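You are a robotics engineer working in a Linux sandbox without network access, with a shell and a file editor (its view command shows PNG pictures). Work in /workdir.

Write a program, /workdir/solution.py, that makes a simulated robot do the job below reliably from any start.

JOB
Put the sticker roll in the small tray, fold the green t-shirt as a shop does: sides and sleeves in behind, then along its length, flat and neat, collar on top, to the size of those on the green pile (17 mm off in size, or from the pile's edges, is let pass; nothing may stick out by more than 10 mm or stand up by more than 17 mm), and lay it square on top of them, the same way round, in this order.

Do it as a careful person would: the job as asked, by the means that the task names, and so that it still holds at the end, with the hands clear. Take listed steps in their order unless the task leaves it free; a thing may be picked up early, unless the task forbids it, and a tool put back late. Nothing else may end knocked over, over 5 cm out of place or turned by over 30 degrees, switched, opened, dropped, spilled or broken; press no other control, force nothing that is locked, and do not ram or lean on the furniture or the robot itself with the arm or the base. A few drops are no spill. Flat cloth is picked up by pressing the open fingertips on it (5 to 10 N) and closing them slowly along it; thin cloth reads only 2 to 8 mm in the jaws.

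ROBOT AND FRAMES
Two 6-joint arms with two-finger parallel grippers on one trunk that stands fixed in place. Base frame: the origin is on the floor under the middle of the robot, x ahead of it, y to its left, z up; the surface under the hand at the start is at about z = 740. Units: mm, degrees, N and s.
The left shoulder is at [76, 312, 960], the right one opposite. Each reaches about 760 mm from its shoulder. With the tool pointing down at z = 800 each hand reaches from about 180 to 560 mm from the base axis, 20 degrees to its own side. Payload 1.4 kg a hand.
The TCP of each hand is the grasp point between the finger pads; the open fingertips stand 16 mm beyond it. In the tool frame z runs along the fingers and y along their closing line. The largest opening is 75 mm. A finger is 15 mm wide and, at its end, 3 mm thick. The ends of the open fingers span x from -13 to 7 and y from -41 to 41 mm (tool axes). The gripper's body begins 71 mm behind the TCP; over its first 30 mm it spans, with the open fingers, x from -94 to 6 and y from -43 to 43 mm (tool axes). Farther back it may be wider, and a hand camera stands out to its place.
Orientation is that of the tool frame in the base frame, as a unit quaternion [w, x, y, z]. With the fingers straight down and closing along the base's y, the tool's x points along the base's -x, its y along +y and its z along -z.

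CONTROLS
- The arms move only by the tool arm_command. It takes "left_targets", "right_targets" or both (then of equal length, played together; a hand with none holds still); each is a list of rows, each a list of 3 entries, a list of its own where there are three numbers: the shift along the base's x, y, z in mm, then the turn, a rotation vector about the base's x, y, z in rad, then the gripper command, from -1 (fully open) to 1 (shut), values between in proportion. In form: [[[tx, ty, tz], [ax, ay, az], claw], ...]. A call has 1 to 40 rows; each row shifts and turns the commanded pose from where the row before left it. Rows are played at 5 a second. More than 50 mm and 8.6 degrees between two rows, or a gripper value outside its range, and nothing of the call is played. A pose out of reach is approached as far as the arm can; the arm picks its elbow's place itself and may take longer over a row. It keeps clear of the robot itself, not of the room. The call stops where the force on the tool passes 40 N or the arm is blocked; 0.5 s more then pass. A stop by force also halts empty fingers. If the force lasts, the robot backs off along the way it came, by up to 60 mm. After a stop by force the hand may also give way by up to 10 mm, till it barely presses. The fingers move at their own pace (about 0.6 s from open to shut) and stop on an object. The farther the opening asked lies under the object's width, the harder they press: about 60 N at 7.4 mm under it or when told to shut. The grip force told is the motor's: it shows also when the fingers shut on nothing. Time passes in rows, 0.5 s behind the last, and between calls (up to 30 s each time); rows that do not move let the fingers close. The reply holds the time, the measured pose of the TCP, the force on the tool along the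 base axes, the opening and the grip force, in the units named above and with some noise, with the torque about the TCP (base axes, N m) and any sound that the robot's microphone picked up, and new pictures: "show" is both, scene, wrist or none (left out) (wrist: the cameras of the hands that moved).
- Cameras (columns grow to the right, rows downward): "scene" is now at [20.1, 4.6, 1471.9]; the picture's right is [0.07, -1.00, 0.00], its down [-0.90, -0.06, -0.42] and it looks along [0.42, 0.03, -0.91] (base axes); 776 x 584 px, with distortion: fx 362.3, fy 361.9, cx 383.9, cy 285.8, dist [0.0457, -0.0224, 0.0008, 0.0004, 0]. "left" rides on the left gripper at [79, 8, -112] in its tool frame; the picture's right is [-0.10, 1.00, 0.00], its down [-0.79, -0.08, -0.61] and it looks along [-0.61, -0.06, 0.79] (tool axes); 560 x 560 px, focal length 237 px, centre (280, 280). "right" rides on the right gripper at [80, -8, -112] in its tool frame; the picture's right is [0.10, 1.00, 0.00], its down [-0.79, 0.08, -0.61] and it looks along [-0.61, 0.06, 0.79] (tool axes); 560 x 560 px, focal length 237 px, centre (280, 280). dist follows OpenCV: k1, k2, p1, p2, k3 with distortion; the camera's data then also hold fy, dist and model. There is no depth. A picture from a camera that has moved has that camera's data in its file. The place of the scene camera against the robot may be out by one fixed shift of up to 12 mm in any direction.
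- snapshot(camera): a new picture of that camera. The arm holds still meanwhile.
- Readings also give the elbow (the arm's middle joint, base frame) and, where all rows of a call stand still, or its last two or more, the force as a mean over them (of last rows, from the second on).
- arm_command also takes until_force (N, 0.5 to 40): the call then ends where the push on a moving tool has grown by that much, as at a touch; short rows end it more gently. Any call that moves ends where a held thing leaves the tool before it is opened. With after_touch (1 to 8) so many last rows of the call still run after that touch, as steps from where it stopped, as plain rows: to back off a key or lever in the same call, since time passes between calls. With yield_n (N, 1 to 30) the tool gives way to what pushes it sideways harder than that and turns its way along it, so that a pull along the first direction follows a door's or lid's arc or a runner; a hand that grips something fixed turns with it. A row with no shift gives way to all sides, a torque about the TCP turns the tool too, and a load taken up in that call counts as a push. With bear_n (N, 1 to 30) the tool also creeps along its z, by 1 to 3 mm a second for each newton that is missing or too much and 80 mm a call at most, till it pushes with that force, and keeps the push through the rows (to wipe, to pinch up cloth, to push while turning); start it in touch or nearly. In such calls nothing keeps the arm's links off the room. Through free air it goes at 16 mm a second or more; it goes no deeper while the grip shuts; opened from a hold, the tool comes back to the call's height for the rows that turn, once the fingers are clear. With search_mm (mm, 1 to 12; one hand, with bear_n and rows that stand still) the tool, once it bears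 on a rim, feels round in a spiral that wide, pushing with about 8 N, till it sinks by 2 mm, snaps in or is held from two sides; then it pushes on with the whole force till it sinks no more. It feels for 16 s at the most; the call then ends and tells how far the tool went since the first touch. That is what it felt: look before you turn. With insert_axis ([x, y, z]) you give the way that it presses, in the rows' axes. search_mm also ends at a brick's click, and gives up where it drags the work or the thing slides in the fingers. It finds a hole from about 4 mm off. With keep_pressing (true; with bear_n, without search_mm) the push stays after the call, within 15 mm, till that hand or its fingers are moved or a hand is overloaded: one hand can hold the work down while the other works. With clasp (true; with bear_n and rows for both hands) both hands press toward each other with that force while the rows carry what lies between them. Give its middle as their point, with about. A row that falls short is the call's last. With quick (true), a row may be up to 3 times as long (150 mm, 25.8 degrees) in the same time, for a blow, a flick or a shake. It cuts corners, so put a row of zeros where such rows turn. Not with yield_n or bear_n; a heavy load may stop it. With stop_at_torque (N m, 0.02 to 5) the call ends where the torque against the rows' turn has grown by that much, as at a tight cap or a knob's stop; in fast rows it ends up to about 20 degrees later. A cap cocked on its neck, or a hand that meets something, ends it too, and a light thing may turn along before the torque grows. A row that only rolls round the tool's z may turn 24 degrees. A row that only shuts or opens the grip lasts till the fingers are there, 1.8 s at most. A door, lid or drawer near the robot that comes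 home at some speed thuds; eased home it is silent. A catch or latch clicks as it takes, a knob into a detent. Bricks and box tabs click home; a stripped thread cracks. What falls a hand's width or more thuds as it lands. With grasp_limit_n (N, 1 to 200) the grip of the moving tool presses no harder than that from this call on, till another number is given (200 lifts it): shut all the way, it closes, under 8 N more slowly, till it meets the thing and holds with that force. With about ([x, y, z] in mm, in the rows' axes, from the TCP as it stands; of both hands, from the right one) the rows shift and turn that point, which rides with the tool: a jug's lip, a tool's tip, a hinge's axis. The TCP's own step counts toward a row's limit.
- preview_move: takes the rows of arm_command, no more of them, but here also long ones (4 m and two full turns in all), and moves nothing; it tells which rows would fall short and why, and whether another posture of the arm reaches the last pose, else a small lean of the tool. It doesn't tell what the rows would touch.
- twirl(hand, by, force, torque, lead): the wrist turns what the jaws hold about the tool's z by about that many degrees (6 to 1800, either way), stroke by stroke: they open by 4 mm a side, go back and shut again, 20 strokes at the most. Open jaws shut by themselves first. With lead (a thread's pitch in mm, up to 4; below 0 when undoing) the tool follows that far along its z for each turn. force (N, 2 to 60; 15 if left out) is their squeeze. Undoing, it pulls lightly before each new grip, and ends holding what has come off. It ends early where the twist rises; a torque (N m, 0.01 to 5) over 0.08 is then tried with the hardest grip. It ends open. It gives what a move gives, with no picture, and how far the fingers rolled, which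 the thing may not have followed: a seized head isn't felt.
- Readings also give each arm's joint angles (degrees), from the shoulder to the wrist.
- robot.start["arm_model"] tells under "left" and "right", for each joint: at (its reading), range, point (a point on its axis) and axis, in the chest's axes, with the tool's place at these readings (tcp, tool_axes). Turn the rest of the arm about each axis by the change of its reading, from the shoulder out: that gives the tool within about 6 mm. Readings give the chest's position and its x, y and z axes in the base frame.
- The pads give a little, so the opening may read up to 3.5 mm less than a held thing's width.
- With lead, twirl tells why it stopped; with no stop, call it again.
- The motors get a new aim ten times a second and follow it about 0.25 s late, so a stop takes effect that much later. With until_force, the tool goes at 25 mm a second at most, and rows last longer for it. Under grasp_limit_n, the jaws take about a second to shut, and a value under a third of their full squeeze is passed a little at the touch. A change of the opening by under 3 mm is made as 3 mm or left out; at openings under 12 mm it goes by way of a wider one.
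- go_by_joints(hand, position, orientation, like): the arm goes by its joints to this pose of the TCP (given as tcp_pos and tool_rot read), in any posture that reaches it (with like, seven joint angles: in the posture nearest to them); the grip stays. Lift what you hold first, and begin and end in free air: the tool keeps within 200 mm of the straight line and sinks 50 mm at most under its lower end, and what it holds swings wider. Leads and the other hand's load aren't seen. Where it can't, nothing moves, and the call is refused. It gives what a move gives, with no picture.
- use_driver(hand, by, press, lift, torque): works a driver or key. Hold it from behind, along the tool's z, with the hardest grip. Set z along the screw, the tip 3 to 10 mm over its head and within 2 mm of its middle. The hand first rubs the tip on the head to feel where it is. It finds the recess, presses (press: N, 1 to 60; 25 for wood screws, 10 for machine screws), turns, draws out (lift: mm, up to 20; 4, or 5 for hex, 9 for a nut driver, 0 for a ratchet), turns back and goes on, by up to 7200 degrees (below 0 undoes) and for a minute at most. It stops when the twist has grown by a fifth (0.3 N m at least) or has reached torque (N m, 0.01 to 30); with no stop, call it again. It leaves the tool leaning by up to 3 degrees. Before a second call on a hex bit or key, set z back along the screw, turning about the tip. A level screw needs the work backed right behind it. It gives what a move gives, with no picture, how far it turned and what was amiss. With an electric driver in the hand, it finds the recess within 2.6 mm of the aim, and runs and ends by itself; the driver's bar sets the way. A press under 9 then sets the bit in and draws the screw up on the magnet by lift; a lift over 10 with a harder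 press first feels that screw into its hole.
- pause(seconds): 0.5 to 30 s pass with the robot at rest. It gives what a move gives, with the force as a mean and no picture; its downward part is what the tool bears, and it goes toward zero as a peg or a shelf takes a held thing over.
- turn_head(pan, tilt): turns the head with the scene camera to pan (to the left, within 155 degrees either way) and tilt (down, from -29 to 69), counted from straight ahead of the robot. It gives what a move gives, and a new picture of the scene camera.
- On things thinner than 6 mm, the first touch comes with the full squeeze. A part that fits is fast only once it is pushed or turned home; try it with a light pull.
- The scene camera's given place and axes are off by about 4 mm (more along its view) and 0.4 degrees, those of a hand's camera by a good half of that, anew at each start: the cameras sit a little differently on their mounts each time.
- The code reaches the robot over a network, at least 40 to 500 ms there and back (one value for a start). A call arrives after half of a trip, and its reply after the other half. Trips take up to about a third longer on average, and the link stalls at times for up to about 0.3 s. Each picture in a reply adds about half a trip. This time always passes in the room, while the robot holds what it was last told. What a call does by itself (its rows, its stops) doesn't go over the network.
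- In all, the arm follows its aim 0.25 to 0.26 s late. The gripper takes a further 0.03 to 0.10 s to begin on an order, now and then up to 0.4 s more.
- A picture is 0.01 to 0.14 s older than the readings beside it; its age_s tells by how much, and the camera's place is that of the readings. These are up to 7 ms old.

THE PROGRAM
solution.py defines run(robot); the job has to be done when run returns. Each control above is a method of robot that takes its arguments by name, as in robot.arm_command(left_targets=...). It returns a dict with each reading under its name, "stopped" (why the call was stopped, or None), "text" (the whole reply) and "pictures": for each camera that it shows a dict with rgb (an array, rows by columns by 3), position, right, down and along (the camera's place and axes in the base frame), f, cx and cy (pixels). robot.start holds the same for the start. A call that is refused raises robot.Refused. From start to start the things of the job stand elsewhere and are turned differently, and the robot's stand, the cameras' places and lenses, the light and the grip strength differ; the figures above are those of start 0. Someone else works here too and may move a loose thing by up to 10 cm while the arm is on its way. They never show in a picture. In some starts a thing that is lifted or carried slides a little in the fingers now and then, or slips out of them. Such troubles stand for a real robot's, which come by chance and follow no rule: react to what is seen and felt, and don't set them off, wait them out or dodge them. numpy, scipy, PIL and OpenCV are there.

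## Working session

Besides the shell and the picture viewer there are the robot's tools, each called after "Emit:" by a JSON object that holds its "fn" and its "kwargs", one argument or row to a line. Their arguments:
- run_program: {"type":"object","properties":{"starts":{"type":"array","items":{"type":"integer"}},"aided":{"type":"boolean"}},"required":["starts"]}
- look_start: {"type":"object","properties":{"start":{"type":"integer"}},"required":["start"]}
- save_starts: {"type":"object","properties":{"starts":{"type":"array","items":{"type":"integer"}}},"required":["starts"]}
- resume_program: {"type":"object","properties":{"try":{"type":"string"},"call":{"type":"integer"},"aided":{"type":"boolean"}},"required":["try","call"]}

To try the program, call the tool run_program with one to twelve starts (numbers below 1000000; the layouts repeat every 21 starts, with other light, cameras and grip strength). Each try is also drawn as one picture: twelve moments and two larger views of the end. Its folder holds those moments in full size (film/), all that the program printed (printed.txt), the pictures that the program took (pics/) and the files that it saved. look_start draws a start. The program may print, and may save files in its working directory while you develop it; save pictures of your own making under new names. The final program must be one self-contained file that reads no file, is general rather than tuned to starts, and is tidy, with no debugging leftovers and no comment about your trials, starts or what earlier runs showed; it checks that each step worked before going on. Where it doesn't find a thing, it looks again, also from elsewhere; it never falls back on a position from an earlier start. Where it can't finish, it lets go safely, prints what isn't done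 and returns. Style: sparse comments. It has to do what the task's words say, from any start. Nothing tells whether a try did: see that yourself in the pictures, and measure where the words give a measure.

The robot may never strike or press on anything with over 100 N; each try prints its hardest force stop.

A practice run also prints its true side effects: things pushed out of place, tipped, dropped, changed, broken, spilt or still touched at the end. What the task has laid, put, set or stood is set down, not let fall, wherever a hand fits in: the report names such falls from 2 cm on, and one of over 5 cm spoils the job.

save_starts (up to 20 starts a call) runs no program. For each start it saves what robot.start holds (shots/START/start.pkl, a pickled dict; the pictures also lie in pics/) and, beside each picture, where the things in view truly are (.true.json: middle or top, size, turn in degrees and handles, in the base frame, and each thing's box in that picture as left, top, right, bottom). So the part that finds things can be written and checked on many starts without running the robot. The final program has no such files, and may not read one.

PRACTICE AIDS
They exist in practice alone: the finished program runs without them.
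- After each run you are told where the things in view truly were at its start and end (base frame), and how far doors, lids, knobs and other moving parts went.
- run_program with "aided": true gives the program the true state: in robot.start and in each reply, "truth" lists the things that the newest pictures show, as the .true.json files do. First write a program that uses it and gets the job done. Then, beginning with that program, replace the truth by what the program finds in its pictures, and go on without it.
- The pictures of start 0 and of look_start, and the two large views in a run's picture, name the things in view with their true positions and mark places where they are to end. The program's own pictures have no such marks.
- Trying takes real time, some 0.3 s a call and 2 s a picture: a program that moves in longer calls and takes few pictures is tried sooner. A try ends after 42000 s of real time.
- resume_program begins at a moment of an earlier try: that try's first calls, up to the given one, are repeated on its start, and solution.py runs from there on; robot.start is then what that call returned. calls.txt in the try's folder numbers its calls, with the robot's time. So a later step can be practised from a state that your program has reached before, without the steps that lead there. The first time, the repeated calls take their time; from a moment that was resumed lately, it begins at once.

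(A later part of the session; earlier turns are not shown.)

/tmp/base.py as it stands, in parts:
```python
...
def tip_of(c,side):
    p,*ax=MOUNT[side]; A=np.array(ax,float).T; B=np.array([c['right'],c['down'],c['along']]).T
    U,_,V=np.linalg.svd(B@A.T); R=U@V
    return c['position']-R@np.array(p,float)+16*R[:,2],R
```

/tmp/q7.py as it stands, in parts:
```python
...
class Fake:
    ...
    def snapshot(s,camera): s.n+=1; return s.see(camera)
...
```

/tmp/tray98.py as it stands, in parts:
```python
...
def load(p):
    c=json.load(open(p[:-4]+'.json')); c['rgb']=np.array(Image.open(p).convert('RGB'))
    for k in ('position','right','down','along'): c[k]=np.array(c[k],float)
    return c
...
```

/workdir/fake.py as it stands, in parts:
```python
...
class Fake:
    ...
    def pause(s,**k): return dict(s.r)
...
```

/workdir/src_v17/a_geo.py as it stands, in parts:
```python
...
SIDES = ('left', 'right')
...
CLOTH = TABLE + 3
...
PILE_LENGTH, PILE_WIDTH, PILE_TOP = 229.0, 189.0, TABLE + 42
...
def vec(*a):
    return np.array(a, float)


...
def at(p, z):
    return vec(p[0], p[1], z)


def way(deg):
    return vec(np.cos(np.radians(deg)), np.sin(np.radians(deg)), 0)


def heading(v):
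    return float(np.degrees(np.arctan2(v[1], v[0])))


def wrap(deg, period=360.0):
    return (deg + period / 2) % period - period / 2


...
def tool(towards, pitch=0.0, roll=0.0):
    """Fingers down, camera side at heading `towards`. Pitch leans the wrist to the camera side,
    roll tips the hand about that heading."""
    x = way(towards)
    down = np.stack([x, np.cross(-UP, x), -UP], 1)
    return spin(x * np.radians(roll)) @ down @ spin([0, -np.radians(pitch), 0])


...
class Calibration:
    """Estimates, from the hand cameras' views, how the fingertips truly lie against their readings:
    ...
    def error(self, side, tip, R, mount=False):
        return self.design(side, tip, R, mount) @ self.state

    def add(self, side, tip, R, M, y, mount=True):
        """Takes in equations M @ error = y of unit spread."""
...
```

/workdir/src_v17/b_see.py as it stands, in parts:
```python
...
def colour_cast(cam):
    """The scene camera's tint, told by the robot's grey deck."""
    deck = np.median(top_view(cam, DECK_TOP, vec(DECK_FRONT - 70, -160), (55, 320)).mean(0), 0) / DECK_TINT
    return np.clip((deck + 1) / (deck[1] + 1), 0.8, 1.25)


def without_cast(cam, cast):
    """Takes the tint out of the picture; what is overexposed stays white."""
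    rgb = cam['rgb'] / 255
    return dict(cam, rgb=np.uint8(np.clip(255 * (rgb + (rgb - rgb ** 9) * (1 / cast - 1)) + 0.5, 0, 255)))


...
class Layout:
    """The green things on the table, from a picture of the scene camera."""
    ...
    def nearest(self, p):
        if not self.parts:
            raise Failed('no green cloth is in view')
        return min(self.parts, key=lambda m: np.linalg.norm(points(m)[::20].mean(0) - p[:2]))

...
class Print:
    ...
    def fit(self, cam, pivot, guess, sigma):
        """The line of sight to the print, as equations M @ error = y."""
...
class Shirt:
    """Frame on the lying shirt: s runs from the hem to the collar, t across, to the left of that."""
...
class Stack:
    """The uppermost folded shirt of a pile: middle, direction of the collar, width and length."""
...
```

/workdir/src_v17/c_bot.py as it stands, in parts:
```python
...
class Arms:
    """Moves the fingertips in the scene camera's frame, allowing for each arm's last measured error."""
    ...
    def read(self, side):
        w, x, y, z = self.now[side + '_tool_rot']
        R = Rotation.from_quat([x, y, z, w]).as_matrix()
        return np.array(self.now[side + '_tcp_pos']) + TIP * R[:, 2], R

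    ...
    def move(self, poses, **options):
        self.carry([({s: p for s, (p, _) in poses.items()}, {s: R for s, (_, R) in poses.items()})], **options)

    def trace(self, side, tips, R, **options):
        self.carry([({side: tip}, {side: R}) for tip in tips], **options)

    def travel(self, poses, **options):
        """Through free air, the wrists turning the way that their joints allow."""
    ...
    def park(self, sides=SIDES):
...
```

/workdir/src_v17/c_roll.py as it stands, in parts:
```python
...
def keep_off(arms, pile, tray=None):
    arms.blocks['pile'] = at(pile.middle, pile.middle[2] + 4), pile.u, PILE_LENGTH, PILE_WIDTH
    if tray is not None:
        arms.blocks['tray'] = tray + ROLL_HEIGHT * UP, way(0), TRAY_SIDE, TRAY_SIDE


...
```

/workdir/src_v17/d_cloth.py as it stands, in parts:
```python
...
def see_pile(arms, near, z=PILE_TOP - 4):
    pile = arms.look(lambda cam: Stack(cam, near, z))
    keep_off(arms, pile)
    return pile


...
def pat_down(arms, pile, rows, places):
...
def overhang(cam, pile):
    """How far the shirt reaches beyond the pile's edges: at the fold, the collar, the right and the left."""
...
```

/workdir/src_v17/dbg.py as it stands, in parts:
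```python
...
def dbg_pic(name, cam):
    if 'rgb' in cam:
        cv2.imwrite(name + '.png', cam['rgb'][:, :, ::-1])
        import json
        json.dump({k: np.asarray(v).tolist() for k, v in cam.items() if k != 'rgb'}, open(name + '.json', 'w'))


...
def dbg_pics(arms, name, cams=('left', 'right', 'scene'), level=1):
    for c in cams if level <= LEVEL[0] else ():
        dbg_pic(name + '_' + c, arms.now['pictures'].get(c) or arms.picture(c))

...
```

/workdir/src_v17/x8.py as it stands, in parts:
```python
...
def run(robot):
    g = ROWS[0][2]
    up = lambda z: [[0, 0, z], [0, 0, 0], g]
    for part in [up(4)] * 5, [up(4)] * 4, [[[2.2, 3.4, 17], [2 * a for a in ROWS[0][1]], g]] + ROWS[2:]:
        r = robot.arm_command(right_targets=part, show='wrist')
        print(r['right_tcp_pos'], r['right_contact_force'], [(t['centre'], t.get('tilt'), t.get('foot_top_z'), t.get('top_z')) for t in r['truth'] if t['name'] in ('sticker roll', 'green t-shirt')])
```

View /tmp/a.png

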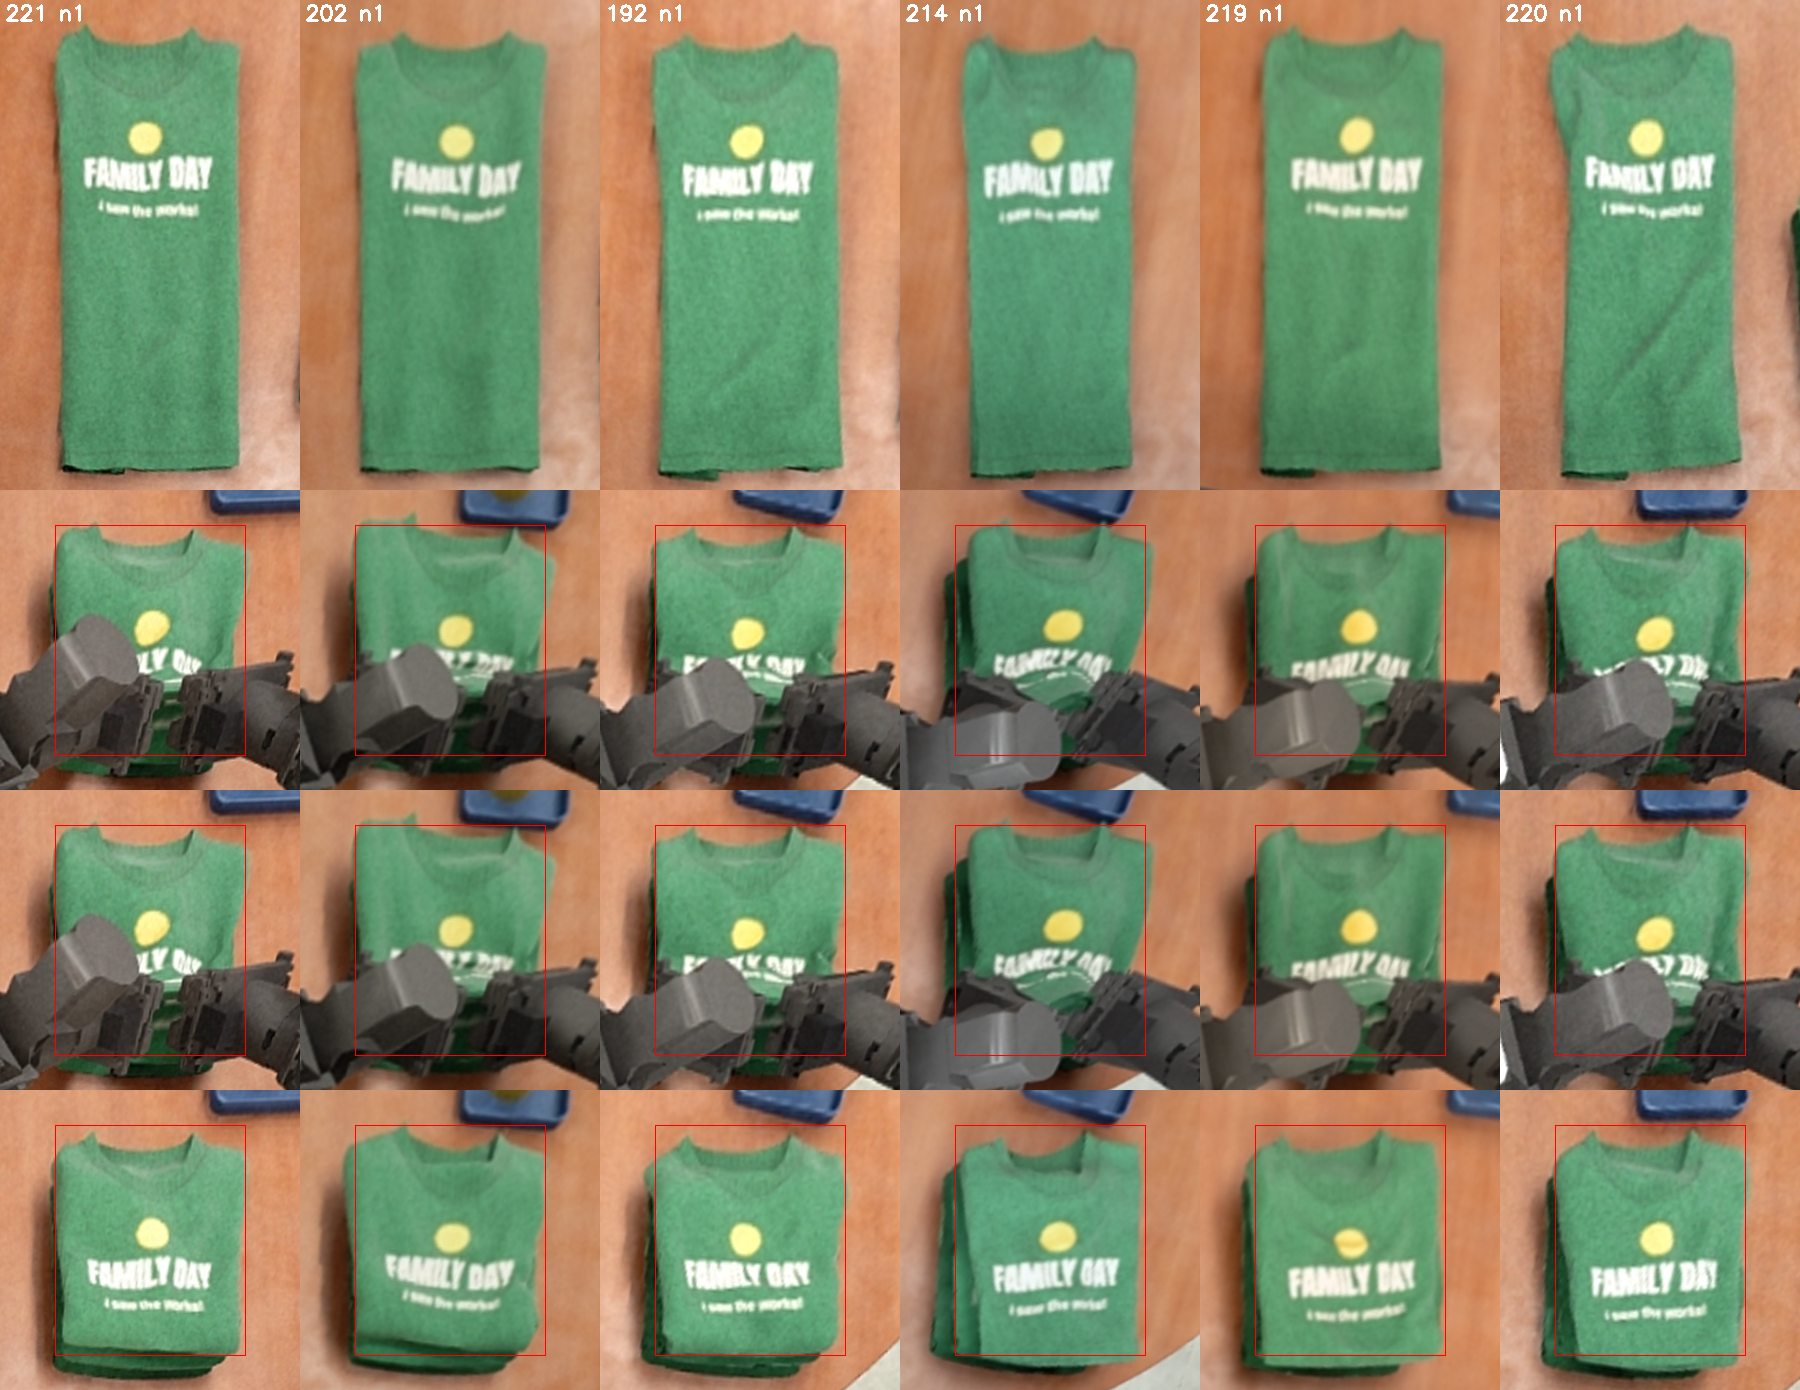

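```bash
cd /workdir; cat mk.sh final.py; ls -lt src | head -8; for f in src/x10.py src/x9.py src/x8.py; do echo "## $f"; cat $f; done; cat src/dbg.py; awk '$4!="preview_move"' runs/064_start221/calls.txt | tail -135 | tr '\n' ';' | sed 's/arm_command/a/g'; ls runs/064_start221/pics | grep png | tail -16 | tr '\n' ' '
```

```text
#!/bin/bash
cd /workdir/src; cat a_geo.py dbg.py b_see.py c_bot.py c_roll.py d_cloth.py e_run.py "$@" > /workdir/solution.py && python3 -m py_compile /workdir/solution.py
import re,py_compile,sys
out=sys.argv[1] if len(sys.argv)>1 else '/workdir/solution.py'
s=''.join(open('/workdir/src/%s.py'%n).read() for n in ('a_geo','b_see','c_bot','c_roll','d_cloth','e_run'))
s=''.join(l for l in s.splitlines(True) if not re.match(r'\s*(dbg|TAG\[)',l))
s=re.sub(r'    best = (poses\(least.*)\n    return best\n',r'    return \1\n',s)
assert 'dbg' not in s and 'TAG' not in s
open(out,'w').write(s); py_compile.compile(out,doraise=True); print(len(s.splitlines()),'lines, longest',max(map(len,s.splitlines())))
total 128
-rw-r--r-- 1 agent agent 17398 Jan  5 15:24 b_see.py
-rw-r--r-- 1 agent agent 19099 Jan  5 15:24 d_cloth.py
-rw-r--r-- 1 agent agent  2288 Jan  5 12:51 x10.py
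-rw-r--r-- 1 agent agent 11146 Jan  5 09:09 c_bot.py
-rw-r--r-- 1 agent agent  9092 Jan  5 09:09 a_geo.py
-rw-r--r-- 1 agent agent    61 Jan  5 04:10 x9.py
-rw-r--r-- 1 agent agent  8748 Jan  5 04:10 c_roll.py
## src/x10.py


VARIANT = dict(LF=235, last=68, tuft=85, second=72)


def run(robot):
    global LAST_FOLD, TUFT
    LAST_FOLD, TUFT = VARIANT['LF'], VARIANT['tuft']
    I = lambda a: np.round(a).astype(int).tolist()
    arms = Arms(robot)
    arms.gaze = (0, 60)
    strip, pile = see_strip(arms), see_pile(arms, vec(420, -265, 0))
    hold = Hold(arms, strip)

    def tell(tag, origin, u):
        r = robot.snapshot(camera='scene')
        dbg_pic(tag, r['pictures']['scene'])
        loc = lambda c: I([(at(c, 0) - at(origin, 0)) @ u, (at(c, 0) - at(origin, 0)) @ np.cross(UP, u), c[2] - origin[2]])
        for t in r.get('truth', []):
            if t['name'] == 'green t-shirt':
                print(tag, 'jaws', [arms.width(s) for s in SIDES], 'tips', [loc(arms.pose(s)[0]) for s in SIDES], 'top', t['top_z'], 'own', [loc(c) for c in t['own_corners']], 'neck', loc(t['neck']))

    print(VARIANT, I([strip.edge_at(s, 1) - strip.edge_at(s, -1) for s in (30, 120, 210, 300, 380)]))
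    tell('flat', hold.middle, strip.u)
    sight_pile(arms, hold, pile)
    rim = hold.half - 26
    pinch(arms, hold.grips(rim, 3), strip, 60, 2.5, looks=(90, 45))
    tell('g1', hold.middle, strip.u)
    for k, (apart, opening) in enumerate(((rim, VARIANT['second']), (APART, VARIANT['last']))):
        arms.move(hold.grips(apart, 34), step=15, rest=1, level=True)
        arms.fingers(SIDES, [opening])
        gather_up(arms, hold.grips(APART, 3), opening, press=False)
        tell('g%d' % (k + 2), hold.middle, strip.u)
    hold.taken = {s: arms.pose(s) for s in SIDES}
    high = at(hold.middle, PILE_TOP + LAST_FOLD - TUFT + 8)
    arms.carry([hold.station(p) for p in (hold.middle + 60 * UP, hold.middle + 140 * UP, high)], step=24)
    tell('hang', high, strip.u)
    far, turn = at(pile.middle + 124 * pile.u, high[2]), hold.turn_to(pile)
    arms.carry([hold.station(high + (far - high) * f, turn * f, 32 * f) for f in (0.25, 0.5, 0.75, 1)], step=22, turn=6, rest=3)
    tell('far', far, pile.u)
    touch = far - 24 * UP
    arms.carry([hold.station(touch + (fold_end(pile) - touch) * f, turn, 32 + 13 * f) for f in (0, 0.15, 0.3, 0.5, 0.7, 0.85, 1)], step=20, show='scene')
    print('lay', sides_on(arms.scene(), pile), np.ptp(sides_on(arms.scene(), pile)))
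    tell('laid', pile.middle, pile.u)
## src/x9.py


def run(robot):
    arms = Arms(robot)
    stow_roll(arms)
## src/x8.py


ROWS = [[[1.118748357839834, 1.67704959366469, 26.364026743827054], [0.008733930487937485, -0.00963760911933912, -3.911346450485845e-05], 1.0], [[1.118748357839834, 1.67704959366469, 26.364026743827054], [0.008733930487937485, -0.00963760911933912, -3.911346450485845e-05], 1.0], [[8.445132309087041, -23.000089611380606, -2.5250848676496815], [0.0029879732991989734, 0.005636006940892643, -0.04198239958048608], 1.0], [[8.445132309087041, -23.000089611380606, -2.5250848676496815], [0.0029879732991989734, 0.005636006940892643, -0.04198239958048608], 1.0], [[8.198808552303891, -20.83286144313649, -0.011676044831778754], [0.0009549040799161152, 0.0006740143822232018, -0.04377432379229045], 1.0], [[8.198808552303891, -20.83286144313649, -0.011676044831778754], [0.0009549040799161152, 0.0006740143822232018, -0.04377432379229045], 1.0], [[8.379510397933633, -20.87845455559695, 0.0015893315366986016], [0.00012523029915435376, 4.856596990538304e-05, -0.0457989185830924], 1.0], [[8.379510397933633, -20.87845455559695, 0.0015893315366986016], [0.00012523029915435376, 4.856596990538304e-05, -0.0457989185830924], 1.0], [[9.69567968421989, -20.38350831597454, 12.423645680199751], [0.0006809222442614385, -0.00202286649055674, -0.04703304780460343], 1.0], [[9.69567968421989, -20.38350831597454, 12.423645680199751], [0.0006809222442614385, -0.00202286649055674, -0.04703304780460343], 1.0], [[9.560487701922682, -25.183902844544495, -5.028138933609673], [-0.0035101587626539905, 0.010199693551992349, -0.05581321369241255], 1.0], [[9.560487701922682, -25.183902844544495, -5.028138933609673], [-0.0035101587626539905, 0.010199693551992349, -0.05581321369241255], 1.0], [[11.08606699998321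, -24.741834990830043, -0.04703634068463103], [-0.0006912242073247234, -0.0002251329812653477, -0.05912298103561884], 1.0], [[11.08606699998321, -24.741834990830043, -0.04703634068463103], [-0.0006912242073247234, -0.0002251329812653477, -0.05912298103561884], 1.0], [[11.187147832552245, -25.099560431262724, -0.07236190652731977], [-0.0027664817081482092, -0.00033938388900767467, -0.051732452365579974], 1.0], [[11.187147832552245, -25.099560431262724, -0.07236190652731977], [-0.0027664817081482092, -0.00033938388900767467, -0.051732452365579974], 1.0], [[11.121581169225614, -24.975479405448993, -5.116946164308404], [-0.0017520391402848683, -0.0005876576702464778, -0.04788379066974654], 1.0], [[11.121581169225614, -24.975479405448993, -5.116946164308404], [-0.0017520391402848683, -0.0005876576702464778, -0.04788379066974654], 1.0], [[0, 0, 0], [0, 0, 0], 1.0]]


def run(robot):
    g = ROWS[0][2]
    up = lambda z: [[0, 0, z], [0, 0, 0], g]
    for part in [up(4)] * 5, [up(4)] * 4, [[[2.2, 3.4, 17], [2 * a for a in ROWS[0][1]], g]] + ROWS[2:]:
        r = robot.arm_command(right_targets=part, show='wrist')
        print(r['right_tcp_pos'], r['right_contact_force'], [(t['centre'], t.get('tilt'), t.get('foot_top_z'), t.get('top_z')) for t in r['truth'] if t['name'] in ('sticker roll', 'green t-shirt')])

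import time as _time, pickle as _pickle
_T0 = _time.time()
_LOG = open('log.txt', 'w')


def dbg(*a):
    print(*a, file=_LOG, flush=True)


def dbg_state(arms, rows, options):
    r = arms.now
    arms.calls = getattr(arms, 'calls', 0) + 1
    dbg(' t%.1f w%.0f n%d' % (r['time_s'], _time.time() - _T0, len(next(iter(rows.values())))), *['%s %s F%s w%.1f' % (s[0].upper(), arms.pose(s)[0].round().astype(int).tolist(), np.round(r.get(s + '_mean force', r[s + '_contact_force'])).astype(int).tolist(), r[s + '_gripper_width']) for s in rows], dbg_lean({s: arms.pose(s) for s in rows}), r['stopped'] or '', [l[:150] for l in r['text'].split('\n') if 'short' in l or 'sound' in l or 'heard' in l] or '')


def dbg_truth(arms, tag):
    for t in arms.now.get('truth', []):
        if t['name'] == 'green t-shirt':
            dbg('TRUTH', tag, 'top', t['top_z'], 'c', t['centre'], 'own', np.array(t['own_corners']).astype(int).tolist(), 'neck', t['neck'], 'corners', np.array(t['corners'])[:, :2].astype(int).tolist())


def dbg_pic(name, cam):
    if 'rgb' in cam:
        cv2.imwrite(name + '.png', cam['rgb'][:, :, ::-1])
        import json
        json.dump({k: np.asarray(v).tolist() for k, v in cam.items() if k != 'rgb'}, open(name + '.json', 'w'))


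LEVEL = [1]


def dbg_no_roll(arms):
    scene = arms.look(Scene)
    keep_off(arms, scene.pile, scene.tray)
    return scene


def dbg_pics(arms, name, cams=('left', 'right', 'scene'), level=1):
    for c in cams if level <= LEVEL[0] else ():
        dbg_pic(name + '_' + c, arms.now['pictures'].get(c) or arms.picture(c))

_LAYOUTS = [[449, 51], [427, -12], [405, 5], [415, 85], [439, 47], [435, 8], [444, 15], [416, 119], [455, 59], [422, -74], [417, 49], [438, -67], [437, 29], [421, 31], [487, -137], [447, 44], [419, 39], [438, 66], [412, 42], [427, 90]]


def dbg_layout(robot):
    for t in robot.start.get('truth', []):
        if t['name'] == 'green t-shirt':
            return int(np.argmin(np.linalg.norm(np.array(_LAYOUTS) - t['centre'][:2], axis=1)))
    return -1



def dbg_strip(arms, sh, tag):
    I = lambda a: np.round(a).astype(int).tolist()
    extra = ''
    for t in arms.robot.snapshot(camera='scene').get('truth', arms.now.get('truth', [])):
        if t['name'] == 'green t-shirt':
            extra = 'own %s neck %s top %s' % ([I(sh.local(c)) for c in t['own_corners']], I(sh.local(t['neck'])), t['top_z'])
    dbg('STRIP', tag, 'at', I(sh.point(225, 0)[:2]), round(heading(sh.u)), [I([sh.edge_at(s, -1), sh.edge_at(s, 1)]) for s in (30, 120, 210, 300, 380)], 'spot', I(sh.local(sh.spot)), 'len', round(sh.length), extra)


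def dbg_end(arms, tag):
    I = lambda a: np.round(a).astype(int).tolist()
    if tag == 'h' and TAG[0] != 'g':
        return
    arms.park()
    TAG[0] = tag
    r = arms.robot.snapshot(camera='scene')
    dbg_pic('end_' + tag, r['pictures']['scene'])
    T = r.get('truth', arms.now.get('truth', []))
    piles = [t for t in T if t['name'].startswith('folded')]
    if not piles:
        return dbg('END no truth')
    p = max(piles, key=lambda t: t['centre'][2])
    h = wrap(p['yaw'] + 90)
    loc = lambda c: I([(at(c, 0) - at(p['centre'], 0)) @ way(h), (at(c, 0) - at(p['centre'], 0)) @ way(h + 90)])
    for t in T:
        if t['name'] == 'green t-shirt':
            dbg('END top', t['top_z'], sorted([loc(c) for c in t['corners']], key=lambda c: (c[0] > 0, c[1])), 'own', [loc(c) for c in t['own_corners']], 'neck', loc(t['neck']), 'centre', loc(t['centre']), tag, 'pile', I(p['centre'][:2]), round(h))


def dbg_lean(poses):
    return [(s[0], round(heading(R[:, 0])), round(np.degrees(np.arcsin(-R[2, 0]))), round(np.degrees(np.arcsin(R[2, 1])))) for s, (_, R) in poses.items()]


def dbg_fake(shirt, x, y, half):
    import copy
    f = copy.copy(shirt)
    f.origin, f.u, f.v = vec(x, y, 0), way(8), way(98)
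    f.half = half
    f.edge_at = lambda s, sign, reach=12: sign * half
    f.top_at = lambda t: 428
    return f

TAG = ['']


def dbg_sides(arms, pile):
    m = pile.middle
    arms.travel({'right': (at(m - 150 * pile.v, 900), tool(heading(-pile.v), 30))}, opening=75)
    arms.move({'right': (at(m - 150 * pile.v, 790), tool(heading(-pile.v), 45))}, show='wrist', rest=1)
    dbg_pics(arms, 'side', ['right'])
    arms.park(['right'])
    arms.travel({'left': (at(m + 170 * pile.v - 60 * pile.u, 900), tool(heading(pile.v) + 20, 30))}, opening=75)
    arms.move({'left': (at(m + 160 * pile.v - 60 * pile.u, 790), tool(heading(pile.v) + 20, 45))}, show='wrist', rest=1)
    dbg_pics(arms, 'side', ['left'])
    arms.park(['left'])


def dbg_off(poses, wanted):
    off = {s[0]: np.degrees(R.T @ turn_between(R, wanted[s])).round().astype(int).tolist() for s, (_, R) in poses.items()}
    if TAG[0] == 'd' and max(max(map(abs, o)) for o in off.values()) > 2:
        dbg('    off', off, [p.round().astype(int).tolist() for p, _ in poses.values()])


def dbg_packet(arms, pile, tag):
    I = lambda a: np.round(a).astype(int).tolist()
    loc = lambda c: I([(at(c, 0) - at(pile.middle, 0)) @ pile.u, (at(c, 0) - at(pile.middle, 0)) @ pile.v])
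    for t in arms.now.get('truth', []):
        if t['name'] == 'green t-shirt':
            dbg('PACK', tag, 'top', t['top_z'], sorted([loc(c) for c in t['corners']], key=lambda c: (c[0] > 0, c[1])), 'own', [loc(c) for c in t['own_corners']], 'neck', loc(t['neck']))


def dbg_roll(arms, tag):
    dbg('RT', tag, [(t['name'][:7], t['centre'], t['tilt']) for t in arms.now.get('truth', []) if t['name'] in ('sticker roll', 'small tray')])


def dbg_flap(arms, origin, inward, sign):
    loc = lambda p: (int((p - origin) @ inward), int(p[2] - TABLE))
    for t in arms.now.get('truth', []):
        if t['name'] == 'green t-shirt':
            o = np.array(t['own_corners'])
            hem, top = SIDES[::-sign]
            dbg('FLAP', TAG[0], 'top', loc(arms.pose(top)[0]), 'sleeve', loc(o[2 if sign < 0 else 3]), 'far', loc(o[3 if sign < 0 else 2]), '| hem', loc(arms.pose(hem)[0]), loc(o[1 if sign < 0 else 0]), 'far', loc(o[0 if sign < 0 else 1]))


def dbg_only_sides(arms, near, shirt):
    TAG[0] = 'c'
    dbg_strip(arms, see_shirt(arms, way(8), CLOTH + 5), 'strip')
    raise Failed('test')


def dbg_more(arms, pile):
    pass


def dbg_lack(lack, spare, tips):
    if lack > 0:
        dbg('  lack %.1f' % lack, spare, {s: t.round() for s, t in tips.items()})
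52 55.1 s a;54 57.8 s a;55 57.8 s snapshot;56 58.9 s snapshot;58 63.3 s a;60 64.5 s a;62 66.1 s a;64 67.3 s a;65 68.2 s a;66 69.4 s a;67 71.5 s a;68 72.9 s a;70 80.6 s a;72 86.8 s a;73 88.4 s a;75 89.9 s a;77 90.9 s a;79 94.9 s a;80 95.0 s snapshot;82 99.2 s a;84 100.4 s a;86 101.7 s a;88 103.0 s a;89 104.0 s a;90 105.2 s a;91 107.3 s a;92 108.7 s a;94 112.4 s a;96 116.3 s a;97 117.4 s a;99 118.9 s a;101 120.3 s a;103 123.8 s a;104 123.9 s snapshot;105 124.5 s snapshot;107 128.5 s a;109 130.5 s a;111 134.5 s a;113 136.5 s a;115 139.6 s a;116 139.6 s snapshot;117 140.2 s snapshot;118 140.7 s snapshot;120 146.0 s a;122 147.2 s a;124 148.8 s a;126 150.1 s a;128 151.3 s a;130 153.6 s a;132 155.1 s a;134 156.3 s a;136 157.8 s a;138 159.1 s a;139 160.1 s a;140 161.2 s a;141 169.6 s a;142 170.9 s a;144 172.2 s a;145 173.5 s a;147 174.5 s a;148 175.5 s a;149 176.7 s a;150 189.9 s a;151 191.2 s a;153 192.5 s a;154 193.8 s a;156 194.8 s a;157 195.8 s a;158 197.0 s a;159 201.3 s a;160 202.7 s a;162 205.2 s a;164 209.8 s a;166 213.8 s a;167 215.6 s a;168 216.6 s a;170 218.8 s a;172 220.0 s a;174 224.7 s a;176 228.1 s a;178 229.8 s a;179 230.9 s a;180 232.1 s a;182 233.4 s a;183 234.6 s a;184 235.7 s a;186 237.6 s a;187 238.7 s a;188 239.8 s a;190 242.2 s a;191 243.4 s a;192 244.5 s a;194 245.9 s a;195 247.1 s a;196 248.2 s a;198 250.0 s a;199 251.2 s a;200 252.3 s a;202 253.3 s a;204 258.7 s a;206 260.6 s a;208 263.0 s a;210 267.6 s a;212 270.8 s a;214 272.4 s a;216 278.4 s a;218 280.2 s a;220 282.6 s a;222 287.1 s a;224 290.1 s a;226 291.7 s a;228 293.1 s a;230 294.7 s a;231 295.9 s a;232 297.1 s a;234 299.1 s a;235 300.2 s a;236 301.4 s a;238 303.4 s a;239 304.6 s a;240 305.7 s a;242 307.7 s a;243 308.9 s a;244 310.0 s a;246 311.0 s a;248 314.4 s a;249 314.5 s snapshot;250 315.1 s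 snapshot;252 319.4 s a;254 321.6 s a;256 325.6 s a;258 327.6 s a;260 331.0 s a;261 331.0 s snapshot;262 331.5 s snapshot;140_right.png 140_scene.png 150_left.png 150_right.png 150_scene.png 152_left.png 152_right.png 152_scene.png 181_scene.png 185_scene.png 274_scene.png 275_scene.png 277_right.png 277_scene.png 286_scene.png 287_scene.png 
```

```bash
cd /workdir; cat src/c_bot.py; grep -n "class Stack" -A48 src/b_see.py; cat /tmp/base.py
```

```text
# ---------------------------------------------------------------- moving

GAZES = (0, 60), (0, 60), (-15, 62), (15, 62), (0, 50), (0, 68)


def claw(mm):
    return float(np.clip(1 - mm / 37.5, -1, 1))


def trailing(side, lag, before, after, gain=1.0):
    """How far friction keeps the joints, and so the fingertips, behind their command after a move."""
    J = joint_motions(side, *after)
    motion = np.linalg.lstsq(J, np.r_[after[0] - before[0], turn_between(after[1], before[1])], rcond=None)[0]
    lag = np.clip(lag + gain * motion, -FRICTION, FRICTION)
    return lag, J @ lag


def homeward(side, tip):
    """The orientation with the fingers down and the camera toward the shoulder."""
    return tool(heading(SHOULDER[side] - tip))


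class Arms:
    """Moves the fingertips in the scene camera's frame, allowing for each arm's last measured error."""

    def __init__(self, robot):
        self.robot = robot
        self.now = robot.start
        self.grip = {s: 1.0 if self.now[s + '_gripper_force'] > 20 else claw(self.width(s)) for s in SIDES}
        self.calibration = Calibration()
        self.blocks = {}
        self.gaze = None
        self.cast = np.ones(3)
        self.aim = {s: self.read(s) for s in SIDES}
        self.lag = {s: np.zeros(6) for s in SIDES}

    def width(self, side):
        return self.now[side + '_gripper_width']

    def read(self, side):
        w, x, y, z = self.now[side + '_tool_rot']
        R = Rotation.from_quat([x, y, z, w]).as_matrix()
        return np.array(self.now[side + '_tcp_pos']) + TIP * R[:, 2], R

    def pose(self, side):
        tip, R = self.read(side)
        error = self.calibration.error(side, tip, R)
        return tip + error[:3], spin(error[3:]) @ R

    def view(self, side):
        """The hand camera's newest picture, the fingertips' place as read, and the error about that place."""
        tip, R = self.read(side)
        return self.now['pictures'].get(side) or self.picture(side), tip, self.calibration.error(side, tip, R, True)

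    def camera(self, side):
        return moved(*self.view(side))

    def fit(self, tips, wanted, before=None, **options):
        errors = {s: self.calibration.error(s, tips[s], (before or wanted)[s]) for s in tips}
        return fit_hands(tips, wanted, errors, self.blocks.values(), before, **options)

    def ground(self, p, margin):
        """Height of the tallest thing within this margin of the place."""
        tops = [top[2] for top, u, length, width in self.blocks.values()
                if abs((p - top) @ u) < length / 2 + margin and abs((p - top) @ np.cross(UP, u)) < width / 2 + margin]
        return max(tops, default=TABLE)

    def play(self, rows, **options):
        """Plays the rows and tells how many of them were completed."""
        count = len(next(iter(rows.values())))
        show = options.pop('show', None)
        for i in range(0, count, 40):
            extra = {'show': show} if show and i + 40 >= count else {}
            self.now = self.robot.arm_command(**{s + '_targets': r[i:i + 40] for s, r in rows.items()}, **options, **extra)
            cut = self.now['stopped'] or ''.join(re.findall(r'out of reach.*', self.now['text']))
            for s, part in rows.items():
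                for shift, turn, self.grip[s] in part[i:i + 40]:
                    tip, R = self.aim[s]
                    self.aim[s] = tip + shift + TIP * (spin(turn) @ R - R)[:, 2], spin(turn) @ R
                    self.lag[s] = trailing(s, self.lag[s], (tip, R), self.aim[s])[0]
                if cut:
                    self.lag[s] = np.zeros(6)
                    self.recall(s)
            if cut:
                dbg_state(self, rows, options)
                return i + int((re.findall(r'row (\d+)', cut) or [1])[0]) - 1
        dbg_state(self, rows, options)
        return count

    def recall(self, side):
        """Reckons the commanded pose from the reading, where the robot has changed it by itself."""
        seen = self.read(side)
        self.aim[side] = as_read(*seen, -joint_motions(side, *seen) @ self.lag[side])

    def rows(self, route, step, turn, opening):
        """Rows through the poses of the route, and the number of rows up to each pose."""
        state, lag, reached, ends = dict(self.aim), dict(self.lag), {s: self.read(s) for s in SIDES}, []
        rows = {s: [] for s in route[0]}
        for poses in route:
            legs = {}
            for s, pose in poses.items():
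                goal = as_read(*pose, self.calibration.error(s, *pose))
                lag[s], lead = trailing(s, lag[s], reached[s], goal, 4)
                (tip0, R0), (tip, R) = state[s], as_read(*goal, -lead)
                state[s], reached[s] = (tip, R), goal
                legs[s] = tip - TIP * R[:, 2] - tip0 + TIP * R0[:, 2], turn_between(R, R0)
            n = int(max(max(np.linalg.norm(d) / step, np.degrees(np.linalg.norm(r)) / turn) for d, r in legs.values())) + 1
            for s, (d, r) in legs.items():
                rows[s] += [[(d / n).tolist(), (r / n).tolist(), self.grip[s] if opening is None else claw(opening)]] * n
            ends.append(len(rows[s]))
        return rows, ends

    def carry(self, stations, step=45.0, turn=8.0, opening=None, level=False, rest=0, **options):
        """stations: for each one the fingertips' places and the orientations wanted there."""
        for spare in (8, 13, 19, 26):
            before, route = {s: self.pose(s)[1] for s in stations[0][0]}, []
            for tips, wanted in stations:
                poses = self.fit(tips, wanted, before, level=level, spare=spare)
                dbg_off(poses, wanted)
                before = {s: R for s, (_, R) in poses.items()}
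                route.append(poses)
            rows, ends = self.rows(route, step, turn, opening)
            preview = self.robot.preview_move(**{s + '_targets': r[:40] for s, r in rows.items()})['text']
            if spare < 26 and 'fall short' in preview:
                dbg('  preview', spare, preview[:260])
                continue
            rows = {s: r + [[[0, 0, 0], [0, 0, 0], r[-1][2]]] * rest for s, r in rows.items()}
            done = self.play(rows, **options)
            dbg('    miss', [(self.pose(s)[0] - p).round().astype(int).tolist() for s, (p, _) in route[-1].items()])
            if done >= ends[-1]:
                return
            if 'force' in (self.now['stopped'] or ''):
                raise Failed('a hand met something on its way')
            stations = [station for station, end in zip(stations, ends) if end > done]
        raise Failed('a place is out of reach')

    def move(self, poses, **options):
        self.carry([({s: p for s, (p, _) in poses.items()}, {s: R for s, (_, R) in poses.items()})], **options)

    def trace(self, side, tips, R, **options):
        self.carry([({side: tip}, {side: R}) for tip in tips], **options)

    def travel(self, poses, **options):
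        """Through free air, the wrists turning the way that their joints allow."""
        legs = {}
        for s, (tip, R) in poses.items():
            tip0, R0 = self.pose(s)
            legs[s] = tip0, tip, *(turn_between(homeward(s, p).T @ Q, np.eye(3)) for p, Q in ((tip0, R0), (tip, R)))
        n = int(max(max(np.linalg.norm(b - a) / 88, np.degrees(np.linalg.norm(q - p)) / 22)
                    for a, b, p, q in legs.values())) + 1
        stations = []
        for f in np.arange(1, n + 1) / n:
            tips = {s: a + (b - a) * f for s, (a, b, _, _) in legs.items()}
            stations.append((tips, {s: homeward(s, tips[s]) @ spin(p + (q - p) * f) for s, (_, _, p, q) in legs.items()}))
        self.carry(stations, **options)

    def nudge(self, motions, openings, **options):
        """Moves the command of each hand by a shift of its fingertips and a turn, in one row for each opening."""
        rows = {}
        for s, m in motions.items():
            m = np.r_[m, 0, 0, 0][:6] / len(openings)
            shift = m[:3] - TIP * np.cross(m[3:], self.read(s)[1][:, 2])
            rows[s] = [[shift.tolist(), m[3:].tolist(), claw(mm)] for mm in openings]
        self.play(rows, **options)

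    def fingers(self, sides, openings, **options):
        self.nudge({s: np.zeros(3) for s in sides}, openings, **options)

    def picture(self, camera):
        return self.robot.snapshot(camera=camera)['pictures'][camera]

    def scene(self):
        """The scene camera's picture of the last move."""
        return without_cast(self.now['pictures']['scene'], self.cast)

    def locate(self, side, measure):
        """Improves the calibration by what the hand's camera shows."""
        found = measure(*self.view(side))
        if found:
            self.calibration.add(side, *self.read(side), *found)

    def touched(self, side, z):
        """Improves the calibration by the known height of what the fingertips bear on."""
        tip, R = self.read(side)
        for _ in range(3):
            self.calibration.add(side, tip, R, np.eye(6)[2:3], vec(z - tip[2]), False)

    def park(self, sides=SIDES):
        goal = {s: vec(230, 520 * np.sign(SHOULDER[s][1]), 930) for s in sides}
        sides = [s for s in sides if np.linalg.norm(self.pose(s)[0] - goal[s]) > 40]
        if not sides:
            return
        now = {s: self.pose(s) for s in sides}
        if any(tip[2] < 860 for tip, _ in now.values()):
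            self.move({s: (at(tip + 40 * unit(at(SHOULDER[s] - tip, 0)) * (tip[0] > 420), max(tip[2], 880)), R)
                       for s, (tip, R) in now.items()})
        if len(now) == 2 and np.linalg.norm(now['left'][0] - now['right'][0]) < 300:
            self.move({s: (self.pose(s)[0] + way(90) * 90 * np.sign(SHOULDER[s][1]), self.pose(s)[1]) for s in sides})
        self.travel({s: (goal[s], tool(180 + 10 * np.sign(goal[s][1]))) for s in sides})

    def look(self, find):
        """What `find` makes of a picture of the scene camera with the arms aside, from other directions too if need be."""
        self.park()
        for pan, tilt in GAZES:
            if (pan, tilt) != self.gaze:
                self.now, self.gaze = self.robot.turn_head(pan=pan, tilt=tilt), (pan, tilt)
            try:
                cam = self.picture('scene')
                dbg_pic('map' + TAG[0], cam)
                self.cast = colour_cast(cam)
                return find(without_cast(cam, self.cast))
            except (Failed, ValueError) as e:
                dbg('LOOK failed', e)
                trouble = e
        raise trouble

    def set_down(self):
        """Lowers what the hands hold, lets it go and takes them away."""
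        holding = {s: self.pose(s) for s in SIDES if self.grip[s] > 0.9 and self.width(s) > 1}
        try:
            if holding:
                drop = max(0, min(tip[2] - self.ground(tip, 30) - 25 for tip, _ in holding.values()))
                self.move({s: (tip - drop * UP, R) for s, (tip, R) in holding.items()}, step=15)
        except (Failed, self.robot.Refused) as e:
            print(f'Could not lower the hands all the way: {e}.')
        self.fingers(SIDES, [70], grasp_limit_n=200)
        self.park()
307:class Stack:
308-    """The uppermost folded shirt of a pile: middle, direction of the collar, width and length."""
309-
310-    def __init__(self, cam, near, z=PILE_TOP - 4):
311-        layout = Layout(cam, z)
312-        part = layout.nearest(near)
313-        self.whole = part
314-        light = layout.colours.light
315-        bright = part & (light > 0.76 * np.median(light[part & layout.colours.green]))
316-        self.mask = largest(opened(bright, 5), 5000, 'the top of the pile')
317-        self.print = Print(cam, self.mask, z)
318-        self.spot = layout.emblem(self.mask)
319-        if self.spot is None:
320-            raise Failed('the print on the pile does not show')
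321-        white = points(grow(self.mask, -8) & (layout.colours.hue < 0.06))
322-        white = white[np.abs(np.linalg.norm(white - self.spot, axis=1) - 67) < 43]
323-        if len(white) < 300:
324-            raise Failed('the lettering on the pile does not show')
325-        edge = outline(self.mask)
326-        angle = heading(self.spot - white.mean(0))
327-        angle = max(angle + np.arange(-25, 25, 0.5), key=lambda a: sum(
328-            (np.bincount(((edge @ way(a + k)[:2] + 2000) / 5).astype(int)) ** 2).sum() for k in (0, 90)))
329-        middle = edge.mean(0)
330-        for _ in range(2):
331-            self.u, self.v = way(angle), way(angle + 90)
332-            s, t = (edge - middle) @ self.u[:2], (edge - middle) @ self.v[:2]
333-            body = (s > s.min() + 25) & (s < s.max() - 50)
334-            sides = [fit_line(s[body & half], t[body & half]) for half in (t < 0, t > 0)]
335-            foot = (s < s.min() + 25) & (np.abs(t) < 65)
336-            fold = fit_line(t[foot], s[foot])
337-            angle += np.degrees(sides[0][1] + sides[1][1] - fold[1]) / 3
338-        self.width = sides[1][0] - sides[0][0]
339-        self.length = s.max() - fold[0]
340-        if abs(self.width - PILE_WIDTH) > 50 or abs(self.length - PILE_LENGTH) > 50:
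341-            raise Failed('the outline of the pile does not show')
342-        self.middle = at(middle, z) + self.u * ((s.max() + fold[0]) / 2 + 4) + self.v * ((sides[0][0] + sides[1][0]) / 2 + 2)
343-
344-    def local(self, p):
345-        d = p[..., :2] - self.middle[:2]
346-        return d @ self.u[:2], d @ self.v[:2]
347-
348-
349-def skyline(s, t):
350-    """The farthest s for each millimetre of t from -150 to 150."""
351-    line = np.full(301, -200.0)
352-    np.maximum.at(line, np.clip(np.round(t).astype(int), -150, 150) + 150, s)
353-    return line
354-
355-
import sys,glob,re,os
sys.path.insert(0,'/workdir')
from vis import load
import numpy as np, cv2, json
exec(''.join(open('/workdir/src/%s.py'%n).read() for n in ('a_geo','b_see','c_bot','c_roll','d_cloth'))+'\ndef dbg(*a): pass')
MOUNT={'left':([79,8,-112],[-0.10,1,0],[-0.79,-0.08,-0.61],[-0.61,-0.06,0.79]),'right':([80,-8,-112],[0.10,1,0],[-0.79,0.08,-0.61],[-0.61,0.06,0.79])}
def tip_of(c,side):
    p,*ax=MOUNT[side]; A=np.array(ax,float).T; B=np.array([c['right'],c['down'],c['along']]).T
    U,_,V=np.linalg.svd(B@A.T); R=U@V
    return c['position']-R@np.array(p,float)+16*R[:,2],R
```

```bash
cd /workdir; grep -n "class Calibration" -A40 src/a_geo.py; grep -n "def give" -A12 src/a_geo.py; grep -n "dbg_setup" src/*.py; ls runs/064_start221/pics | grep png | tr '\n' ' '
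```

```text
123:class Calibration:
124-    """Estimates, from the hand cameras' views, how the fingertips truly lie against their readings:
125-    an offset at each joint and camera mount, and a shift, turn and scale of the scene camera's map."""
126-
127-    def __init__(self):
128-        arm = [1.5, 1.5, 1.5, 2, 2, 2] + [2] * 3 + [0.3] * 3
129-        self.normal = np.diag(1 / vec(*arm, *arm, 8, 8, 3, 0.4, 0.8, 0.3, 0.3) ** 2)
130-        self.evidence = np.zeros(31)
131-        self.state = np.zeros(31)
132-
133-    def design(self, side, tip, R, mount):
134-        A, i, lever = np.zeros((6, 31)), 12 * SIDES.index(side), tip - vec(420, -50, TABLE)
135-        A[:, i:i + 6] = np.radians(joint_motions(side, tip, R))
136-        if mount:
137-            A[:3, i + 6:i + 9], A[3:, i + 9:i + 12] = R, np.radians(R)
138-        A[:3, 24:27], A[:3, 28] = np.eye(3), lever / 100
139-        A[:, [27, 29, 30]] = np.radians([np.r_[np.cross(axis, lever), axis] for axis in (UP, way(0), way(90))]).T
140-        return A
141-
142-    def error(self, side, tip, R, mount=False):
143-        return self.design(side, tip, R, mount) @ self.state
144-
145-    def add(self, side, tip, R, M, y, mount=True):
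146-        """Takes in equations M @ error = y of unit spread."""
147-        A = M @ self.design(side, tip, R, mount)
148-        slack = np.diag(np.repeat([1.5, np.radians(0.4)], 3) ** 2)
149-        weighted = A.T @ np.linalg.inv(np.eye(len(M)) + M @ slack @ M.T)
150-        self.normal += weighted @ A
151-        self.evidence += weighted @ y
152-        self.state = np.linalg.solve(self.normal, self.evidence)
153-
154-
155-def shortfalls(poses, errors, blocks, spare):
156-    """The room that the poses lack at the joints, the table, the blocks on it, the robot's deck and each other."""
157-    short, both = [], []
158-    for side, (tip, R) in poses.items():
159-        room, c = arm_shape(side, *as_read(tip, R, errors[side]))
160-        deck = np.hypot(np.maximum(c[:, 0] - DECK_FRONT, 0), np.maximum(c[:, 2] - DECK_TOP, 0)) - RADII
161-        above = (c[:, 2] + errors[side][2] - RADII - TABLE)[2:]
162-        short += [spare - room, spare - deck / 1.5, (10 + spare - above) / 2]
163-        true = tip + (c - tip + errors[side][:3]) @ spin(errors[side][3:]).T
116:def give(side, tip, R, force):
117-    """Shift and turn by which the soft joints give way when the fingertips press down with this force."""
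118-    J = joint_motions(side, tip, R)
119-    torque = J[2] * force / 1000
120-    return J @ (np.repeat([0.011, 0.06], 3) * np.sign(torque) * np.maximum(np.abs(torque) - 0.3, 0))
121-
122-
123-class Calibration:
124-    """Estimates, from the hand cameras' views, how the fingertips truly lie against their readings:
125-    an offset at each joint and camera mount, and a shift, turn and scale of the scene camera's map."""
126-
127-    def __init__(self):
128-        arm = [1.5, 1.5, 1.5, 2, 2, 2] + [2] * 3 + [0.3] * 3
src/e_run.py:25:    dbg_setup(robot)
src/x1.py:3:def dbg_setup(robot):
000_left.png 000_right.png 000_scene.png 003_scene.png 004_scene.png 006_left.png 008_left.png 013_left.png 023_left.png 032_scene.png 034_right.png 036_right.png 041_right.png 050_right.png 054_right.png 063_scene.png 064_scene.png 068_left.png 068_right.png 068_scene.png 070_left.png 070_right.png 070_scene.png 092_scene.png 096_left.png 096_right.png 096_scene.png 098_left.png 098_right.png 098_scene.png 119_scene.png 120_scene.png 122_right.png 122_scene.png 132_scene.png 133_scene.png 134_scene.png 138_left.png 138_right.png 138_scene.png 140_left.png 140_right.png 140_scene.png 150_left.png 150_right.png 150_scene.png 152_left.png 152_right.png 152_scene.png 181_scene.png 185_scene.png 274_scene.png 275_scene.png 277_right.png 277_scene.png 286_scene.png 287_scene.png 
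```

```bash
cd /workdir; cat src/x1.py; cat > /tmp/calib.py <<'EOF'
exec(open('/tmp/base.py').read())
d='/workdir/runs/064_start221/pics/'
C=Calibration()
def sc(n):
    c=load(d+'%03d_scene.png'%n); return without_cast(c,colour_cast(c))
p0=Stack(sc(120),vec(423,-410,0)); p1=Stack(sc(134),vec(430,-265,0))
L=Layout(sc(133),CLOTH+5); strip=Shirt(L,L.nearest(vec(450,50)),way(8))
for n,pr,sg in ((122,p0.print,2.5),(138,p1.print,1.5),(140,p1.print,1.5),(150,strip.print,2.5),(152,strip.print,2.5)):
  for side in SIDES:
    if not os.path.exists(d+'%03d_%s.png'%(n,side)): continue
    c=load(d+'%03d_%s.png'%(n,side)); tip,R=tip_of(c,side)
    f=pr.fit(c,tip,C.error(side,tip,R,True),sg)
    if f: C.add(side,tip,R,*f)
    print(n,side,bool(f),C.error(side,tip,R)[:3].round(1))
open('/workdir/src/x11.py','w').write('''

def run(robot):
    import types
    I = lambda a: np.round(a).astype(int).tolist()
    arms = Arms(robot)
    arms.now = robot.pause(seconds=0.5)
    arms.gaze = (0, 60)
    arms.calibration.state = np.array(%r)
    pile = see_pile(arms, vec(430, -265, 0), PILE_TOP + 12)
    pile.middle, pile.u, pile.v = np.array(%r), way(%r), way(%r + 90)
    keep_off(arms, pile)

    def tell(tag):
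        arms.park()
        r = robot.snapshot(camera='scene')
        dbg_pic('x_' + tag, r['pictures']['scene'])
        T = r['truth']
        p = max([t for t in T if t['name'].startswith('folded')], key=lambda t: t['centre'][2])
        h = wrap(p['yaw'] + 90)
        loc = lambda c: I([(at(c, 0) - at(p['centre'], 0)) @ way(h), (at(c, 0) - at(p['centre'], 0)) @ way(h + 90)])
        for t in T:
            if t['name'] == 'green t-shirt':
                if tag == 'start': print(t, p)
                print(tag, 'top', t['top_z'], sorted([loc(c) for c in t['corners']], key=lambda c: (c[0] > 0, c[1])), 'own', [loc(c) + [c[2]] for c in t['own_corners']], 'neck', loc(t['neck']), 'seen', I(overhang(without_cast(r['pictures']['scene'], arms.cast), pile)))

    tell('start')
    P = lambda s, t, z: at(pile.middle + s * pile.u + t * pile.v, PILE_TOP + z)
    arms.travel({'right': (P(-70, -150, 120), tool(heading(-pile.v), 30))}, opening=75)
    arms.move({'right': (P(-70, -150, 10), tool(heading(-pile.v), 45))}, show='wrist', rest=1)
    dbg_pics(arms, 'side', ['right'])
    arms.park()
    pat_down(arms, pile, (60, 0, -60), (-52,))
    tell('pat')
    R = tool(heading(-pile.u))
    arms.travel({'right': (P(-70, 40, 110), R)}, opening=50)
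    for t in (40, -40):
        arms.trace('right', [P(-70, t, 45), P(-70, t, 12)], R, step=25, level=True)
        arms.trace('right', [P(-85, t, 10), P(-100, t, 10)], R, step=8, level=True)
        arms.trace('right', [P(-100, t, 50)], R, step=20, level=True)
    arms.trace('right', [P(-100, t, 110)], R)
    tell('stroke')
'''%(C.state.round(3).tolist(),p1.middle.round(1).tolist(),float(heading(p1.u)),float(heading(p1.u))))
EOF
python3 /tmp/calib.py; sed -i 's/^    arms = Arms(robot)$/    robot.start.update(robot.pause(seconds=0.5)); arms = Arms(robot)/' src/x11.py; ./mk.sh x11.py; sed -n 244,251p runs/064_start221/calls.txt
```

```text
def dbg_setup(robot):
    dbg('PARAM', dbg_layout(robot), {})
122 right False [0. 0. 0.]
138 left True [10.5  0.   7.4]
138 right True [ 6.8 -6.   1.5]
140 left True [ 9.5 -2.7  6. ]
140 right True [ 5.7 -6.3  4.2]
150 left True [11.3  3.9  1.4]
150 right True [10.1 -1.2 -1.3]
152 left False [12.1  3.   1. ]
152 right False [10.  -1.3 -1.4]
244 310.0 s arm_command
245 310.1 s preview_move
246 311.0 s arm_command
247 311.1 s preview_move
248 314.4 s arm_command
249 314.5 s snapshot
250 315.1 s snapshot
251 315.6 s preview_move
```

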